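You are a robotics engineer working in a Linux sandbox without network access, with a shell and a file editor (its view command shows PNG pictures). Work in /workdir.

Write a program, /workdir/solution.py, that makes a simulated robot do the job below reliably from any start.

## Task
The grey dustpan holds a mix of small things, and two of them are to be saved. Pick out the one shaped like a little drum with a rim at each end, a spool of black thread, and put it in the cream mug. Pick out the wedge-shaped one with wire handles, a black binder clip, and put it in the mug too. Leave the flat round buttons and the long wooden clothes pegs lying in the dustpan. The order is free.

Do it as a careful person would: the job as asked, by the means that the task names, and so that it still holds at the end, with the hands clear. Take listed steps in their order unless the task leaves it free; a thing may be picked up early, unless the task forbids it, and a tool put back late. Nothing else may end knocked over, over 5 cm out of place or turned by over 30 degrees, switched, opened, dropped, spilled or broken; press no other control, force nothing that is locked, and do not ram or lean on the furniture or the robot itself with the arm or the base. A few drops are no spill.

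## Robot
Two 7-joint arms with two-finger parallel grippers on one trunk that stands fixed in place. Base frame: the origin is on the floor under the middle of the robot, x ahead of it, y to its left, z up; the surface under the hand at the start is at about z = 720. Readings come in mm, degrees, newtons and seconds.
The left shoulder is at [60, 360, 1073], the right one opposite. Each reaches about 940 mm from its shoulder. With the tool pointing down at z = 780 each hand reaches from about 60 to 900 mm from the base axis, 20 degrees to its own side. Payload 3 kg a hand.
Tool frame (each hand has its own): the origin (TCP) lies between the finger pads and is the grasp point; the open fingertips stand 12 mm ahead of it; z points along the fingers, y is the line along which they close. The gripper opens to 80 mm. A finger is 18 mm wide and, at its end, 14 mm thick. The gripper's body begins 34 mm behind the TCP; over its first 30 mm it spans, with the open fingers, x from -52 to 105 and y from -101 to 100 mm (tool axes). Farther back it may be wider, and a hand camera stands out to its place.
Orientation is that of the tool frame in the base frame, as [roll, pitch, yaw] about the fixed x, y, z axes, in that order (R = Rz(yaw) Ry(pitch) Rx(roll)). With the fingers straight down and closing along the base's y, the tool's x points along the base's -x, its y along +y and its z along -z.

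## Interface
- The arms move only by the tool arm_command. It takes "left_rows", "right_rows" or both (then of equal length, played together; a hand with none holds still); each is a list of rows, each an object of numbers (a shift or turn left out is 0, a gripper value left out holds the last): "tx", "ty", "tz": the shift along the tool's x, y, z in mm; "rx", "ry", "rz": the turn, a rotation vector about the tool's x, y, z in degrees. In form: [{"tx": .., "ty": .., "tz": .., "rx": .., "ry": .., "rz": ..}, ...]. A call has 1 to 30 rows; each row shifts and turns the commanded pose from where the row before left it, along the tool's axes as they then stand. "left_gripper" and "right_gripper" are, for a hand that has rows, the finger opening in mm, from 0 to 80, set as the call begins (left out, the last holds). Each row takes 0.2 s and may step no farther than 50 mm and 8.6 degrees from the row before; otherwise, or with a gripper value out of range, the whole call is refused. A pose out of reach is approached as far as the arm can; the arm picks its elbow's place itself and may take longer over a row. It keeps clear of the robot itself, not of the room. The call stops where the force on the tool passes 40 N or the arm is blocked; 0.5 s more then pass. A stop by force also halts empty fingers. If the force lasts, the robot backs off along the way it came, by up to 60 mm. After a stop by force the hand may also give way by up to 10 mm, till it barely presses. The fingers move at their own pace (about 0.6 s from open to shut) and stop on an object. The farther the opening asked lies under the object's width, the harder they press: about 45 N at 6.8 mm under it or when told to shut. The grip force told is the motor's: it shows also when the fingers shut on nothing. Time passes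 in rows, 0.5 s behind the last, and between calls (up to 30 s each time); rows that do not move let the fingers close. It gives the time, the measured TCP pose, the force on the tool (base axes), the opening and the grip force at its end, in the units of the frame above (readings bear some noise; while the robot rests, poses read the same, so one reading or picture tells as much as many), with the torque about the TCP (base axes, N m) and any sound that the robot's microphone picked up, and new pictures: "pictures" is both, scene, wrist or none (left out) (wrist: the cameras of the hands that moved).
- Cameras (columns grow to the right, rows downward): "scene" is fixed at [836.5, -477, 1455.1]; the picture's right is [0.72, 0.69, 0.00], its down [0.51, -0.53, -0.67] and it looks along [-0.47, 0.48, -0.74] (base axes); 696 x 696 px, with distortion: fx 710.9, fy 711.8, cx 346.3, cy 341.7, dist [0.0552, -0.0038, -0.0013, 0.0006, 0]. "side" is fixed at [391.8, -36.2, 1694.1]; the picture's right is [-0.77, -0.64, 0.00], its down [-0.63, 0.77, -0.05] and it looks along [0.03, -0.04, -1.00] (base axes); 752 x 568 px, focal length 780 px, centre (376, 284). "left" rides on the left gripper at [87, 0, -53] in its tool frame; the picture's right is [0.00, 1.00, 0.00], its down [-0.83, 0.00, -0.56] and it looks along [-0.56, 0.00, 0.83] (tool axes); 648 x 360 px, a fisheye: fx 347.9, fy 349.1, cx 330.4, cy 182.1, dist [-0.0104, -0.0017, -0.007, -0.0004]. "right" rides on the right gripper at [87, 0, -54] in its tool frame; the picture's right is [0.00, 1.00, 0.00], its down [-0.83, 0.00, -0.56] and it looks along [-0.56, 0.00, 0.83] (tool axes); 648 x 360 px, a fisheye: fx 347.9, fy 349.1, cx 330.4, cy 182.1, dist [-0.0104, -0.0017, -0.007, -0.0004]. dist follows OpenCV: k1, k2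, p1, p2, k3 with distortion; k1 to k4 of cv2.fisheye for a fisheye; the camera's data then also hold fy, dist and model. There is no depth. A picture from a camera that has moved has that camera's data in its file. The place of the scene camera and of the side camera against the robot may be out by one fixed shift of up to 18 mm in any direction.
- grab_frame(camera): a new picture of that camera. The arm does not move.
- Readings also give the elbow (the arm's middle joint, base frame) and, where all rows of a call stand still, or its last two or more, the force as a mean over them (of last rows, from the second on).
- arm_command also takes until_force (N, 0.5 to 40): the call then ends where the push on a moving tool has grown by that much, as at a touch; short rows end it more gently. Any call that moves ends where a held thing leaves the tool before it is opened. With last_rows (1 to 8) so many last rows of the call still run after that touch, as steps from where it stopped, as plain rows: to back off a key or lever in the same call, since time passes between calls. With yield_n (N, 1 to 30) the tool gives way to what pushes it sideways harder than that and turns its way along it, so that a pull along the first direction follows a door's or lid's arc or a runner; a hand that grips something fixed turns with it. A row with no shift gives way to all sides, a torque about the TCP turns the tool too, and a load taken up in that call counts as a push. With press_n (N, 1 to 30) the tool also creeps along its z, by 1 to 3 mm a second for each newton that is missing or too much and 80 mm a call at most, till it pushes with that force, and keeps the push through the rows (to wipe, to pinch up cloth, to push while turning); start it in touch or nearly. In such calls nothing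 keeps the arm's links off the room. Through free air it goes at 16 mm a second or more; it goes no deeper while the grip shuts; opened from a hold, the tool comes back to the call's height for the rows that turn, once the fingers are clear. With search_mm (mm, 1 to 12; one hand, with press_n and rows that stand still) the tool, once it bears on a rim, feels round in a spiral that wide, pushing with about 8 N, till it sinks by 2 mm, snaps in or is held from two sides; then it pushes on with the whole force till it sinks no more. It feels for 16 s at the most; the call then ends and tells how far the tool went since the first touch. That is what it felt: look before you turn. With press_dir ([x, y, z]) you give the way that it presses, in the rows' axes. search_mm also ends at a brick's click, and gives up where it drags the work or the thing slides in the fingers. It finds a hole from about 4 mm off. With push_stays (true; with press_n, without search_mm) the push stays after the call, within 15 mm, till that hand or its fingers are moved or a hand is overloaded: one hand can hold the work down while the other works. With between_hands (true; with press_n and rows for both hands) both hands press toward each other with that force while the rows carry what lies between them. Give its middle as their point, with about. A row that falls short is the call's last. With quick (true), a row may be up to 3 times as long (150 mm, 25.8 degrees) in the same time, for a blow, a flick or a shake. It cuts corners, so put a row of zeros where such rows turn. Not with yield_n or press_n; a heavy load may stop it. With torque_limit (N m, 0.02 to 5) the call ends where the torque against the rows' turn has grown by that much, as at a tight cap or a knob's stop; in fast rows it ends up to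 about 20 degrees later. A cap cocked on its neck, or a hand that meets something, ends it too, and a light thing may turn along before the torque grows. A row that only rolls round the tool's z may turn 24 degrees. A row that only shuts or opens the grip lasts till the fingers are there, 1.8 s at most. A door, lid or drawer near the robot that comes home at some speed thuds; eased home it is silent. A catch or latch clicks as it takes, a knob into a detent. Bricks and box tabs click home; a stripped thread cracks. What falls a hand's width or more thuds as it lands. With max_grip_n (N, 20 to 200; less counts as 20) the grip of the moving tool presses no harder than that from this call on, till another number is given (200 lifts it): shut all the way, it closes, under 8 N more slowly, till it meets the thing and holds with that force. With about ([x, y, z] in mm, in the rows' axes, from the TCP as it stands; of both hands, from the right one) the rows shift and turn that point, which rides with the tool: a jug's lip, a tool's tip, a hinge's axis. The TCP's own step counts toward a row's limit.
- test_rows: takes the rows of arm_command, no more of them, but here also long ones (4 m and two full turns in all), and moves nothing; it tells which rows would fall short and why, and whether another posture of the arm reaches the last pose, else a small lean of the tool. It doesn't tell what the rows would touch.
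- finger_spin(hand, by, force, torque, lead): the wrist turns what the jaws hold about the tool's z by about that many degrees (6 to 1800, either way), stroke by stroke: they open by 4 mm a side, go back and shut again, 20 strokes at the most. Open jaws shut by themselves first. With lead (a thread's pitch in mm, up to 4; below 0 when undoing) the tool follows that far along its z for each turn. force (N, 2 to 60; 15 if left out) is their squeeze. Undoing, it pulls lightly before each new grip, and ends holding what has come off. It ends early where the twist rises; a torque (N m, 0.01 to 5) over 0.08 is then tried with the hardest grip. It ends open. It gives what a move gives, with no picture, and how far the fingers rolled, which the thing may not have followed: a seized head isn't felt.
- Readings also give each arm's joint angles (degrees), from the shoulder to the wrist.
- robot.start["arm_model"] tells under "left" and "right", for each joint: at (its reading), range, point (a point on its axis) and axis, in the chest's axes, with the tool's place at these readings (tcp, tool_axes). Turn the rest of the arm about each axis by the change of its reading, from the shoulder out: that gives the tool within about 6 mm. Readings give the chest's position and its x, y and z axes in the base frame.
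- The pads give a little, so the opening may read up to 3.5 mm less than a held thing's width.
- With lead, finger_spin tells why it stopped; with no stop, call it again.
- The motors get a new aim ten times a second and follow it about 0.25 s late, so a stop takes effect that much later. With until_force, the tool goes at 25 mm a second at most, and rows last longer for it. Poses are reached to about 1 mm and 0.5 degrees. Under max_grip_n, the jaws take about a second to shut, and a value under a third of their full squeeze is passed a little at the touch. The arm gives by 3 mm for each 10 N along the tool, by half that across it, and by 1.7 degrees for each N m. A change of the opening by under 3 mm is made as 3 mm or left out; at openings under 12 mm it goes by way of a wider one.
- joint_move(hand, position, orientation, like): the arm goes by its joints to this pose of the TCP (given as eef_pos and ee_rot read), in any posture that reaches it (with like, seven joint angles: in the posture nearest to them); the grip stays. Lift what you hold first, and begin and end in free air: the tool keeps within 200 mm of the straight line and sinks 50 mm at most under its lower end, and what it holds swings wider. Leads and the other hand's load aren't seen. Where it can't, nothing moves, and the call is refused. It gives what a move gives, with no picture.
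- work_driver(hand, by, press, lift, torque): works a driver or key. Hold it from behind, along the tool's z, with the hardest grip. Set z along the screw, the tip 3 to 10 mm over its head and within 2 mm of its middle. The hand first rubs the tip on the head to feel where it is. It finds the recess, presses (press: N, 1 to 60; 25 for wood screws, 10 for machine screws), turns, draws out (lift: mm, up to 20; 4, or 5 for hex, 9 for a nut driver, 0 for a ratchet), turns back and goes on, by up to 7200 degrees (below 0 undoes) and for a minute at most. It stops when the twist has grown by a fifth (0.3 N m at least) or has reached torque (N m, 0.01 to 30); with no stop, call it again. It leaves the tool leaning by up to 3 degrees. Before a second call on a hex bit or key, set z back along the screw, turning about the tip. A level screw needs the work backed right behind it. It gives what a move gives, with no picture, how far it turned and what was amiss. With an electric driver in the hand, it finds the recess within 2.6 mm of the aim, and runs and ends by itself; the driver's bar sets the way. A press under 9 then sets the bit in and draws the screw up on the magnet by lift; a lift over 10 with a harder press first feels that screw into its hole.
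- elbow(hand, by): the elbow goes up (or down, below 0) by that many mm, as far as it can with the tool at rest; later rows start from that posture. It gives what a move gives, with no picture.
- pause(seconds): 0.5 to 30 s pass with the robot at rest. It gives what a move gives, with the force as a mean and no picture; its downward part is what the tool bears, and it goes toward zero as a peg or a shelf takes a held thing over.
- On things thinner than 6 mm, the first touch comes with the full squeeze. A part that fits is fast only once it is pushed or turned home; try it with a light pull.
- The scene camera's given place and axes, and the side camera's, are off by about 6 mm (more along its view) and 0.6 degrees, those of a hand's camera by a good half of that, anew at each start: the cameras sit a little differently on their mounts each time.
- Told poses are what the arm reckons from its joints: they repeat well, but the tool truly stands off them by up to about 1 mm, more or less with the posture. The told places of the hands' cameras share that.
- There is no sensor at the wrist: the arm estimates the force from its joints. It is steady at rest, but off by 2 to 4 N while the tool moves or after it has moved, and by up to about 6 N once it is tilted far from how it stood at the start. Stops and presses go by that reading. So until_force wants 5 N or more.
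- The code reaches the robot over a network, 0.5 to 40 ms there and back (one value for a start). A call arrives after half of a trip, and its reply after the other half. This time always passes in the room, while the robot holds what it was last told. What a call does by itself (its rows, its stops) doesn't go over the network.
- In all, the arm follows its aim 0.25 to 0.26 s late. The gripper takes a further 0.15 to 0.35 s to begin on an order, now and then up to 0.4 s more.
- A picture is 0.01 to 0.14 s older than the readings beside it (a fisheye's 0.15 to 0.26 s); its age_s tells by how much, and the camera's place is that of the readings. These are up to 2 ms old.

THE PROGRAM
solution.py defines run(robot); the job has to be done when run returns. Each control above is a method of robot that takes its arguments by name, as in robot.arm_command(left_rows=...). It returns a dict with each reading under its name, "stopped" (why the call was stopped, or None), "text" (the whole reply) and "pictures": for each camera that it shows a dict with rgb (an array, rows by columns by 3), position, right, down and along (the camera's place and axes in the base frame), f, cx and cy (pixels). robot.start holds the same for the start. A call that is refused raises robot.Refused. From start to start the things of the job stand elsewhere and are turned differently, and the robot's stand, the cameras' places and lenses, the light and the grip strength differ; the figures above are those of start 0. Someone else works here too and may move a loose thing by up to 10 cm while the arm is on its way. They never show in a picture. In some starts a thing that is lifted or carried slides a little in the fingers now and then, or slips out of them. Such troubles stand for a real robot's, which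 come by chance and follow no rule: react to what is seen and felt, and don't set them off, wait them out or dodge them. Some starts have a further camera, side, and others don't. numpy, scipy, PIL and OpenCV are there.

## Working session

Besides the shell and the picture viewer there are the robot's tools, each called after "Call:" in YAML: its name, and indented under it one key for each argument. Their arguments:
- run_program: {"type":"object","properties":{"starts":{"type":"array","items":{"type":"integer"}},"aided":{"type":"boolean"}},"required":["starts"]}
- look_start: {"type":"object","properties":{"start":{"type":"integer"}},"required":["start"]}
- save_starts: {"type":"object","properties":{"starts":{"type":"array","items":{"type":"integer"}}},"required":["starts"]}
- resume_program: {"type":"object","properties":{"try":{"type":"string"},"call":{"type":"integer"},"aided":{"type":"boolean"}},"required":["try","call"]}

Start 0 reads:
time: 0.0
left_eef_pos: [593.2, 166.7, 1075.2]
left_ee_rot: [-180.0, 0.0, -179.9]
left_contact_force: [0.0, 0.0, 0.0]
left_moment: [0.0, 0.0, 0.0]
left_finger_gap: 80.1
left_grip_force: 0.0
left_joint angles: [13.1, 3.1, 7.0, 114.0, -0.4, 62.8, 20.3]
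left_elbow: [154.1, 327.9, 1384.0]
right_eef_pos: [519.5, -246.7, 1064.4]
right_ee_rot: [-180.0, 0.0, 180.0]
right_contact_force: [0.0, 0.0, 0.0]
right_moment: [0.0, 0.0, 0.0]
right_finger_gap: 80.1
right_grip_force: 0.0
right_joint angles: [6.7, -12.3, 6.9, 133.3, 1.7, 58.9, 12.5]
right_elbow: [72.2, -349.0, 1399.1]
chest position: [0.1, 0.1, 1072.9]
chest axes: [[1.0, 0.0004, 0.0], [-0.0004, 1.0, 0.0], [0.0, 0.0, 1.0]]
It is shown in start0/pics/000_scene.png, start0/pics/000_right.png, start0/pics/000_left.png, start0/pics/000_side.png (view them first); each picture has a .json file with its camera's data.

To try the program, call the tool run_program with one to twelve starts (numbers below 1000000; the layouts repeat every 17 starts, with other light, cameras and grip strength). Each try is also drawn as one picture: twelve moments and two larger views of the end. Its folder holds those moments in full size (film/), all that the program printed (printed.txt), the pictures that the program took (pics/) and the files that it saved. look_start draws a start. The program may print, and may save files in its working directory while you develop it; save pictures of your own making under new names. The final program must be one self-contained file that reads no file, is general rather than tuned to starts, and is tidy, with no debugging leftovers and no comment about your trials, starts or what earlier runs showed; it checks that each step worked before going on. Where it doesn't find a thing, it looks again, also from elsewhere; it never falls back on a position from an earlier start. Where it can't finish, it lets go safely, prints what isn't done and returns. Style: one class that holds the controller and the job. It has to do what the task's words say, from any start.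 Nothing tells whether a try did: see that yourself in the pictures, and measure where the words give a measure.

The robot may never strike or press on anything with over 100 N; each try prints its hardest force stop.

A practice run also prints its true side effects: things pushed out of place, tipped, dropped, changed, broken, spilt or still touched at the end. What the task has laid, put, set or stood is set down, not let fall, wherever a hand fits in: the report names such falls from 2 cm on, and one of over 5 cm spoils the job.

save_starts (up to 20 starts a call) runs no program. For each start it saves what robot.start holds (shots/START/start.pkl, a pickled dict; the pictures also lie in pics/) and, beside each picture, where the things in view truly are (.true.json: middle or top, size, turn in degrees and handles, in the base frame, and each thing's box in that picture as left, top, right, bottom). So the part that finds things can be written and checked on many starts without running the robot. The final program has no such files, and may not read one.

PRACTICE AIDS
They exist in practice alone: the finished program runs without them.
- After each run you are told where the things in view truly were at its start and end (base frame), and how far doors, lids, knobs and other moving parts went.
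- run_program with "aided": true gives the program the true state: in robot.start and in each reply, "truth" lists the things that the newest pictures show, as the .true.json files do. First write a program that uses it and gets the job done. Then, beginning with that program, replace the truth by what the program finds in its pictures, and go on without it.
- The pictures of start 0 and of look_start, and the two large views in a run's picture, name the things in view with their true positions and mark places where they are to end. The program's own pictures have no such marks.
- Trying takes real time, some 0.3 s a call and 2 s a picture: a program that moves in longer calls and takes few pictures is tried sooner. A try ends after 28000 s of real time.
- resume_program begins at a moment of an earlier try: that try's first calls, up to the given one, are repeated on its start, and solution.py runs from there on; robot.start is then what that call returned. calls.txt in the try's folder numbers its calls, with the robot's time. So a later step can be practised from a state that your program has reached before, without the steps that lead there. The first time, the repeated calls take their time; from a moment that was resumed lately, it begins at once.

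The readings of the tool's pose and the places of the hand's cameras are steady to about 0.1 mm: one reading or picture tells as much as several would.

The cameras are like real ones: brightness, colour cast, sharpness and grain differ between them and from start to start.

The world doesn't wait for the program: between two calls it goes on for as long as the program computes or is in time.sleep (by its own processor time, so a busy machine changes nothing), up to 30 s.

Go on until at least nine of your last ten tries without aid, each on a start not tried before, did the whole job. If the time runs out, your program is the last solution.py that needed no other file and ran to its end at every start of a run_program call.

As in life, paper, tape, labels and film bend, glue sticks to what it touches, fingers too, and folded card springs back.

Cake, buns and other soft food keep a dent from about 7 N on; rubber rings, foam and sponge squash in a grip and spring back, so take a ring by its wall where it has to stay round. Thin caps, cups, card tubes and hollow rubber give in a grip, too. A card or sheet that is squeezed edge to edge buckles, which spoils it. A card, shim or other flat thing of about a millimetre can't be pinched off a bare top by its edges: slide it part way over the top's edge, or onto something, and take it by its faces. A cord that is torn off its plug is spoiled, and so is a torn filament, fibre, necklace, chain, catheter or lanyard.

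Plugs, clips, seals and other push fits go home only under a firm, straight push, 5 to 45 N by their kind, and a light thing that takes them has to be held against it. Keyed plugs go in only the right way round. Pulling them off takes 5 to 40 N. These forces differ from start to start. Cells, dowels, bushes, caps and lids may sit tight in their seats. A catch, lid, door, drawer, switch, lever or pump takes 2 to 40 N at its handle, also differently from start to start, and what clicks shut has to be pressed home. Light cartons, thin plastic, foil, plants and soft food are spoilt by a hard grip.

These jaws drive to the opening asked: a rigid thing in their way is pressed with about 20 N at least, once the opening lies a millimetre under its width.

```bash
cd /workdir; ls -laR . | head -50; nproc; free -g; python3 -c "import cv2, numpy, scipy, PIL; print(cv2.__version__, numpy.__version__, scipy.__version__, PIL.__version__)"; pip list 2>/dev/null
```

```text
.:
total 16
drwxr-xr-x  4 agent agent 4096 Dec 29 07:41 .
drwxr-xr-x 22 root  root  4096 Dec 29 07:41 ..
drwxr-xr-x  2 agent agent 4096 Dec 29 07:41 pics
drwxr-xr-x  3 agent agent 4096 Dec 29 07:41 start0

./pics:
total 8
drwxr-xr-x 2 agent agent 4096 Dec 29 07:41 .
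drwxr-xr-x 4 agent agent 4096 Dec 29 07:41 ..

./start0:
total 12
drwxr-xr-x 3 agent agent 4096 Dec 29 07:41 .
drwxr-xr-x 4 agent agent 4096 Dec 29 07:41 ..
drwxr-xr-x 2 agent agent 4096 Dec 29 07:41 pics

./start0/pics:
total 2024
drwxr-xr-x 2 agent agent   4096 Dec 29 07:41 .
drwxr-xr-x 3 agent agent   4096 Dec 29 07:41 ..
-rw-r--r-- 1 agent agent    269 Jan  1  1970 000_left.json
-rw-r--r-- 1 agent agent 372116 Jan  1  1970 000_left.png
-rw-r--r-- 1 agent agent    272 Jan  1  1970 000_right.json
-rw-r--r-- 1 agent agent 304839 Jan  1  1970 000_right.png
-rw-r--r-- 1 agent agent    273 Jan  1  1970 000_scene.json
-rw-r--r-- 1 agent agent 748484 Jan  1  1970 000_scene.png
-rw-r--r-- 1 agent agent    197 Jan  1  1970 000_side.json
-rw-r--r-- 1 agent agent 614804 Jan  1  1970 000_side.png
2
               total        used        free      shared  buff/cache   available
Mem:               3           0           3           0           0           3
Swap:              0           0           0
4.12.0 2.3.5 1.16.1 12.3.0
```

View /workdir/start0/pics/000_scene.png

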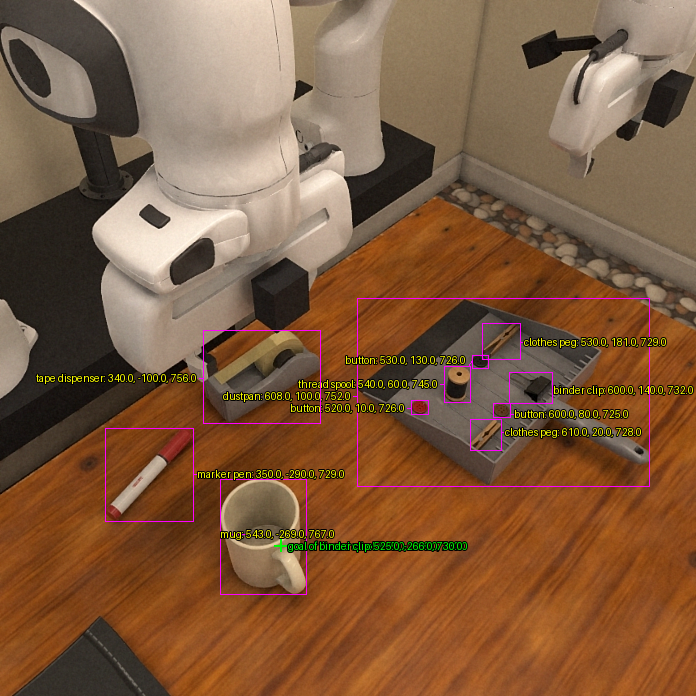

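View /workdir/start0/pics/000_right.png

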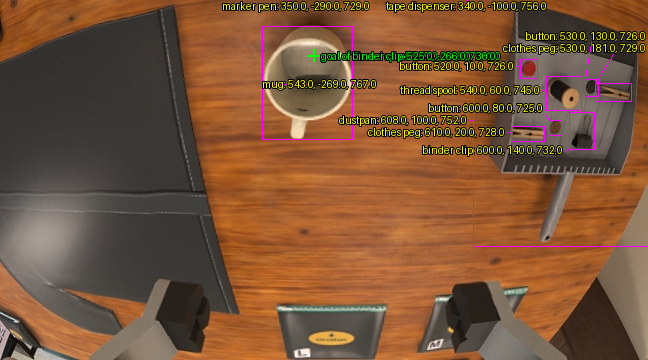

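View /workdir/start0/pics/000_left.png

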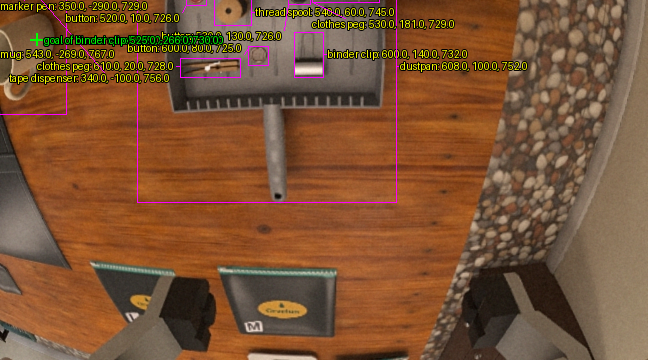

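View /workdir/start0/pics/000_side.png

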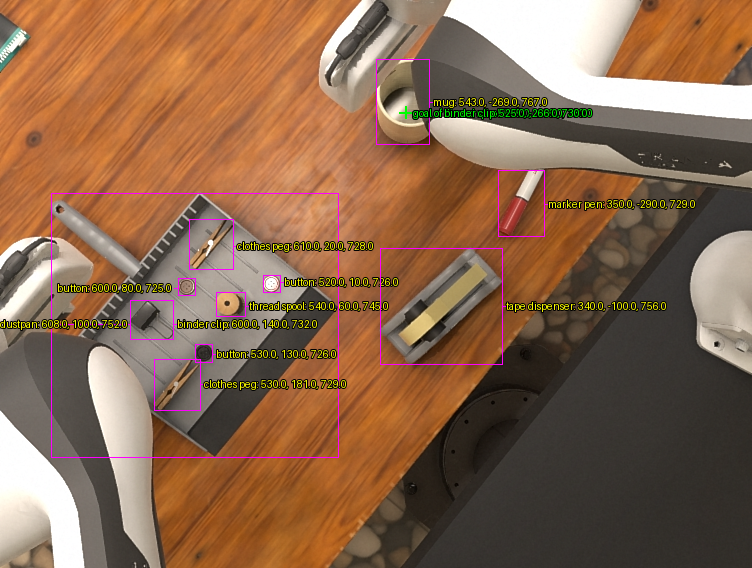

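Call:
save_starts:
  starts: [0,1,2,3,4,5,6,7,8,9,10,11,12,13,14,15,16]

```text
shots/0: start.pkl, pics/000_scene.true.json, pics/000_right.true.json, pics/000_left.true.json, pics/000_side.true.json
shots/1: start.pkl, pics/000_scene.true.json, pics/000_right.true.json, pics/000_left.true.json, pics/000_side.true.json
shots/2: start.pkl, pics/000_scene.true.json, pics/000_right.true.json, pics/000_left.true.json, pics/000_side.true.json
shots/3: start.pkl, pics/000_scene.true.json, pics/000_right.true.json, pics/000_left.true.json, pics/000_side.true.json
shots/4: start.pkl, pics/000_scene.true.json, pics/000_right.true.json, pics/000_left.true.json, pics/000_side.true.json
shots/5: start.pkl, pics/000_scene.true.json, pics/000_right.true.json, pics/000_left.true.json, pics/000_side.true.json
shots/6: start.pkl, pics/000_scene.true.json, pics/000_right.true.json, pics/000_left.true.json, pics/000_side.true.json
shots/7: start.pkl, pics/000_scene.true.json, pics/000_right.true.json, pics/000_left.true.json, pics/000_side.true.json
shots/8: start.pkl, pics/000_scene.true.json, pics/000_right.true.json, pics/000_left.true.json, pics/000_side.true.json
shots/9: start.pkl, pics/000_scene.true.json, pics/000_right.true.json, pics/000_left.true.json, pics/000_side.true.json
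shots/10: start.pkl, pics/000_scene.true.json, pics/000_right.true.json, pics/000_left.true.json, pics/000_side.true.json
shots/11: start.pkl, pics/000_scene.true.json, pics/000_right.true.json, pics/000_left.true.json, pics/000_side.true.json
shots/12: start.pkl, pics/000_scene.true.json, pics/000_right.true.json, pics/000_left.true.json, pics/000_side.true.json
shots/13: start.pkl, pics/000_scene.true.json, pics/000_right.true.json, pics/000_left.true.json, pics/000_side.true.json
shots/14: start.pkl, pics/000_scene.true.json, pics/000_right.true.json, pics/000_left.true.json, pics/000_side.true.json
shots/15: start.pkl, pics/000_scene.true.json, pics/000_right.true.json, pics/000_left.true.json, pics/000_side.true.json
shots/16: start.pkl, pics/000_scene.true.json, pics/000_right.true.json, pics/000_left.true.json, pics/000_side.true.json
```

```bash
cd /workdir; cat start0/pics/*.json; ls -R shots | head -40; python3 --version; which gcc g++ cc; python3 -c "import torch"; python3 -c "import sklearn"; python3 -c "import matplotlib"; python3 -c "import numba"; python3 -c "import mujoco"
```

```text
{"position": [506.3, 167.4, 1128.9], "right": [-0.0015, 1.0, -0.0003], "down": [0.8258, 0.0015, 0.564], "along": [0.564, 0.0006, -0.8258], "f": 347.9, "cx": 330.4, "cy": 182.1, "fy": 349.1, "dist": [-0.0104, -0.0017, -0.007, -0.0004], "model": "fisheye", "age_s": 0.21}{"position": [432.5, -247.4, 1118.0], "right": [-0.0012, 1.0, 0.0001], "down": [0.8261, 0.0009, 0.5634], "along": [0.5634, 0.0009, -0.8261], "f": 347.9, "cx": 330.4, "cy": 182.1, "fy": 349.1, "dist": [-0.0104, -0.0017, -0.007, -0.0004], "model": "fisheye", "age_s": 0.221}{"position": [836.5, -477.0, 1455.1], "right": [0.7202, 0.6938, 0.0], "down": [0.5134, -0.5329, -0.6727], "along": [-0.4667, 0.4844, -0.74],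 "f": 710.9, "cx": 346.3, "cy": 341.7, "fy": 711.8, "dist": [0.0552, -0.0038, -0.0013, 0.0006, 0], "model": "radial", "age_s": 0.067}{"position": [391.8, -36.2, 1694.1], "right": [-0.7723, -0.6352, 0.0], "down": [-0.6343, 0.7712, -0.0533], "along": [0.0339, -0.0412, -0.9986], "f": 780.3, "cx": 376.0, "cy": 284.0, "age_s": 0.078}shots:
0
1
10
11
12
13
14
15
16
2
3
4
5
6
7
8
9

shots/0:
pics
start.pkl

shots/0/pics:
000_left.json
000_left.png
000_left.true.json
000_right.json
000_right.png
000_right.true.json
000_scene.json
000_scene.png
000_scene.true.json
000_side.json
000_side.png
000_side.true.json

shots/1:
pics
start.pkl
Python 3.13.15which: no gcc in (/usr/local/sbin:/usr/local/bin:/usr/sbin:/usr/bin:/sbin:/bin)
which: no g++ in (/usr/local/sbin:/usr/local/bin:/usr/sbin:/usr/bin:/sbin:/bin)
which: no cc in (/usr/local/sbin:/usr/local/bin:/usr/sbin:/usr/bin:/sbin:/bin)
Traceback (most recent call last):
  File "<string>", line 1, in <module>
    import torch
ModuleNotFoundError: No module named 'torch'
Traceback (most recent call last):
  File "<string>", line 1, in <module>
    import sklearn
ModuleNotFoundError: No module named 'sklearn'
Traceback (most recent call last):
  File "<string>", line 1, in <module>
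    import matplotlib
ModuleNotFoundError: No module named 'matplotlib'
Traceback (most recent call last):
  File "<string>", line 1, in <module>
    import numba
ModuleNotFoundError: No module named 'numba'
```

```bash
cd /workdir; cat shots/0/pics/000_scene.true.json; echo; python3 -c "
import pickle
s=pickle.load(open('shots/0/start.pkl','rb'))
for k,v in s.items():
    if k=='pictures':
        for c,p in v.items():
            print(c,{a:(b.shape if a=='rgb' else b) for a,b in p.items()})
    else: print(k,':',v)
"; python3 -c "
import sys,pkgutil
print(sorted(m.name for m in pkgutil.iter_modules() if 'site-packages' in m.module_finder.path))"
```

```text
{"time_s": 0.0, "things": [{"name": "thread spool", "centre": [540.0, 60.0, 745.0], "size": [28.0, 28.0, 43.0], "yaw": 90.0, "tilt": 0, "foot_top_z": [724.0, 767.0], "box": [444, 366, 470, 402]}, {"name": "mug", "centre": [543.0, -269.0, 767.0], "size": [116.0, 78.0, 95.0], "yaw": -12.0, "tilt": 0, "foot_top_z": [720.0, 815.0], "handles": [[595.0, -280.0, 775.0]], "box": [220, 479, 306, 594]}, {"name": "binder clip", "centre": [600.0, 140.0, 732.0], "size": [32.0, 53.0, 17.0], "yaw": 90.0, "tilt": 0, "foot_top_z": [723.0, 741.0], "box": [509, 372, 552, 403]}, {"name": "dustpan", "centre": [608.0, 100.0, 752.0], "size": [343.0, 245.0, 64.0], "yaw": -180.0, "tilt": 0, "foot_top_z": [720.0, 784.0], "handles": [[726.0, 100.0, 769.0]], "box": [357, 298, 649, 486]}, {"name": "clothes peg", "centre": [530.0, 181.0, 729.0], "size": [72.0, 12.0, 10.0], "yaw": 90.0, "tilt": 0, "foot_top_z": [724.0, 734.0], "box": [482, 323, 520, 359]}, {"name": "button", "centre": [530.0, 130.0, 726.0], "size": [22.0, 21.0, 4.0], "yaw": 90.0, "tilt": 0, "foot_top_z": [724.0, 728.0], "box": [472, 355, 488, 368]}, {"name": "button", "centre":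 [600.0, 80.0, 725.0], "size": [22.0, 21.0, 4.0], "yaw": 90.0, "tilt": 0, "foot_top_z": [723.0, 727.0], "box": [493, 403, 510, 417]}, {"name": "clothes peg", "centre": [610.0, 20.0, 728.0], "size": [72.0, 12.0, 10.0], "yaw": 90.0, "tilt": 0, "foot_top_z": [723.0, 733.0], "box": [470, 419, 501, 450]}, {"name": "marker pen", "centre": [350.0, -290.0, 729.0], "size": [135.0, 20.0, 18.0], "yaw": 102.0, "tilt": 0, "foot_top_z": [720.0, 738.0], "box": [105, 428, 193, 521]}, {"name": "button", "centre": [520.0, 10.0, 726.0], "size": [22.0, 21.0, 4.0], "yaw": 90.0, "tilt": 0, "foot_top_z": [724.0, 728.0], "box": [411, 400, 428, 414]}, {"name": "tape dispenser", "centre": [340.0, -100.0, 756.0], "size": [150.0, 58.0, 72.0], "yaw": 82.0, "tilt": 0, "foot_top_z": [720.0, 792.0], "box": [203, 330, 320, 423]}]}
stopped : None
text : time: 0.0
left_eef_pos: [593.2, 166.7, 1075.2]
left_ee_rot: [-180.0, 0.0, -179.9]
left_contact_force: [0.0, 0.0, 0.0]
left_moment: [0.0, 0.0, 0.0]
left_finger_gap: 80.1
left_grip_force: 0.0
left_joint angles: [13.1, 3.1, 7.0, 114.0, -0.4, 62.8, 20.3]
left_elbow: [154.1, 327.9, 1384.0]
right_eef_pos: [519.5, -246.7, 1064.4]
right_ee_rot: [-180.0, 0.0, 180.0]
right_contact_force: [0.0, 0.0, 0.0]
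right_moment: [0.0, 0.0, 0.0]
right_finger_gap: 80.1
right_grip_force: 0.0
right_joint angles: [6.7, -12.3, 6.9, 133.3, 1.7, 58.9, 12.5]
right_elbow: [72.2, -349.0, 1399.1]
chest position: [0.1, 0.1, 1072.9]
chest axes: [[1.0, 0.0004, 0.0], [-0.0004, 1.0, 0.0], [0.0, 0.0, 1.0]]
time : 0.0
left_eef_pos : [593.2, 166.7, 1075.2]
left_ee_rot : [-180.0, 0.0, -179.9]
left_contact_force : [0.0, 0.0, 0.0]
left_moment : [0.0, 0.0, 0.0]
left_finger_gap : 80.1
left_grip_force : 0.0
left_joint angles : [13.1, 3.1, 7.0, 114.0, -0.4, 62.8, 20.3]
left_elbow : [154.1, 327.9, 1384.0]
right_eef_pos : [519.5, -246.7, 1064.4]
right_ee_rot : [-180.0, 0.0, 180.0]
right_contact_force : [0.0, 0.0, 0.0]
right_moment : [0.0, 0.0, 0.0]
right_finger_gap : 80.1
right_grip_force : 0.0
right_joint angles : [6.7, -12.3, 6.9, 133.3, 1.7, 58.9, 12.5]
right_elbow : [72.2, -349.0, 1399.1]
chest position : [0.1, 0.1, 1072.9]
chest axes : [[1.0, 0.0004, 0.0], [-0.0004, 1.0, 0.0], [0.0, 0.0, 1.0]]
scene {'position': array([ 836.5, -477. , 1455.1]), 'right': array([0.7202, 0.6938, 0.    ]), 'down': array([ 0.5134, -0.5329, -0.6727]), 'along': array([-0.4667,  0.4844, -0.74  ]), 'f': 710.9, 'cx': 346.3, 'cy': 341.7, 'fy': 711.8, 'dist': array([ 0.0552, -0.0038, -0.0013,  0.0006,  0.    ]), 'model': 'radial', 'age_s': 0.067, 'rgb': (696, 696, 3)}
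right {'position': array([ 432.5, -247.4, 1118. ]), 'right': array([-1.2e-03,  1.0e+00,  1.0e-04]), 'down': array([0.8261, 0.0009, 0.5634]), 'along': array([ 0.5634,  0.0009, -0.8261]), 'f': 347.9, 'cx': 330.4, 'cy': 182.1, 'fy': 349.1, 'dist': array([-0.0104, -0.0017, -0.007 , -0.0004]), 'model': 'fisheye', 'age_s': 0.221, 'rgb': (360, 648, 3)}
left {'position': array([ 506.3,  167.4, 1128.9]), 'right': array([-1.5e-03,  1.0e+00, -3.0e-04]), 'down': array([0.8258, 0.0015, 0.564 ]), 'along': array([ 5.640e-01,  6.000e-04, -8.258e-01]), 'f': 347.9, 'cx': 330.4, 'cy': 182.1, 'fy': 349.1, 'dist': array([-0.0104, -0.0017, -0.007 , -0.0004]), 'model': 'fisheye', 'age_s': 0.21, 'rgb': (360, 648, 3)}
side {'position': array([ 391.8,  -36.2, 1694.1]), 'right': array([-0.7723, -0.6352,  0.    ]), 'down': array([-0.6343,  0.7712, -0.0533]), 'along': array([ 0.0339, -0.0412, -0.9986]), 'f': 780.3, 'cx': 376.0, 'cy': 284.0, 'age_s': 0.078, 'rgb': (568, 752, 3)}
arm_model : {'left': {'at': [13.06, 3.15, 7.02, 114.02, -0.43, 62.81, 20.31], 'range': [[-164.0, 164.0], [-99.0, 99.0], [-164.0, 164.0], [6.0, 174.0], [-164.0, 164.0], [-33.0, 179.0], [-209.0, 119.0]], 'point': [[60.0, 360.0, 0.0], [60.0, 360.0, 0.0], [76.9, 356.1, 315.5], [154.3, 327.8, 311.0], [510.4, 197.0, 209.2], [510.4, 197.0, 209.2], [593.0, 166.5, 102.3]], 'axis': [[0.0, 0.0, -1.0], [0.2259, 0.9741, 0.0], [-0.0535, 0.0124, -0.9985], [0.3431, 0.9393, -0.0067], [-0.8348, 0.3082, 0.4563], [0.3463, 0.9381, 0.0], [-0.0007, 0.0003, 1.0]], 'slides': [False, False, False, False, False, False, False], 'tcp': [593.1, 166.5, 2.3], 'tool_axes': [[-1.0, -0.0008, -0.0007], [-0.0008, 1.0, -0.0003], [0.0007, -0.0003, -1.0]]}, 'right': {'at': [6.67, -12.29, 6.88, 133.29, 1.71, 58.92, 12.48], 'range': [[-164.0, 164.0], [-99.0, 99.0], [-164.0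, 164.0], [6.0, 174.0], [-164.0, 164.0], [-33.0, 179.0], [-209.0, 119.0]], 'point': [[60.0, -360.0, 0.0], [60.0, -360.0, 0.0], [-6.8, -367.8, 308.8], [71.6, -348.7, 326.2], [433.7, -265.8, 198.6], [433.7, -265.8, 198.6], [519.6, -246.8, 91.6]], 'axis': [[0.0, 0.0, 1.0], [-0.1161, 0.9932, 0.0], [-0.2113, -0.0247, 0.9771], [-0.2315, 0.9725, -0.0255], [0.8361, 0.1855, -0.5162], [-0.2166, 0.9763, 0.0001], [0.0, 0.0001, -1.0]], 'slides': [False, False, False, False, False, False, False], 'tcp': [519.6, -246.8, -8.4], 'tool_axes': [[-1.0, -0.0004, 0.0], [-0.0004, 1.0, 0.0001], [0.0, 0.0001, -1.0]]}}
['OpenGL', 'PIL', 'absl', 'etils', 'fsspec', 'glfw', 'importlib_resources', 'mujoco', 'numpy', 'scipy', 'typing_extensions', 'zipp']
```

```bash
cd /workdir; mkdir -p dev; python3 -c "
import cv2,numpy as np
for cam in ['scene','side']:
  ims=[]
  for i in range(17):
    im=cv2.imread(f'shots/{i}/pics/000_{cam}.png'); print(i,im.shape)
    im=cv2.resize(im,(520,520*im.shape[0]//im.shape[1]),interpolation=cv2.INTER_AREA)
    im=cv2.copyMakeBorder(im,0,max(0,520-im.shape[0]),0,0,0)[:520]
    cv2.putText(im,str(i),(5,25),0,0.9,(0,255,255),2)
    ims.append(im)
  ims.append(ims[0]*0)
  for k in range(2):
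    cv2.imwrite(f'dev/m_{cam}{k}.png',np.vstack([np.hstack(ims[9*k+3*r:9*k+3*r+3]) for r in range(3)]))
"
python3 -c "
import json,glob
for i in range(17):
    th={}
    for f in glob.glob(f'/workdir/shots/{i}/pics/*.true.json'):
        d=json.load(open(f))
        print(type(d)) if i==0 else None
"
```

```text
0 (696, 696, 3)
1 (696, 696, 3)
2 (696, 696, 3)
3 (696, 696, 3)
4 (696, 696, 3)
5 (696, 696, 3)
6 (696, 696, 3)
7 (696, 696, 3)
8 (696, 696, 3)
9 (696, 696, 3)
10 (696, 696, 3)
11 (696, 696, 3)
12 (696, 696, 3)
13 (696, 696, 3)
14 (696, 696, 3)
15 (696, 696, 3)
16 (696, 696, 3)
0 (568, 752, 3)
1 (568, 752, 3)
2 (568, 752, 3)
3 (568, 752, 3)
4 (568, 752, 3)
5 (568, 752, 3)
6 (568, 752, 3)
7 (568, 752, 3)
8 (568, 752, 3)
9 (568, 752, 3)
10 (568, 752, 3)
11 (568, 752, 3)
12 (568, 752, 3)
13 (568, 752, 3)
14 (568, 752, 3)
15 (568, 752, 3)
16 (568, 752, 3)
<class 'dict'>
<class 'dict'>
<class 'dict'>
<class 'dict'>
```

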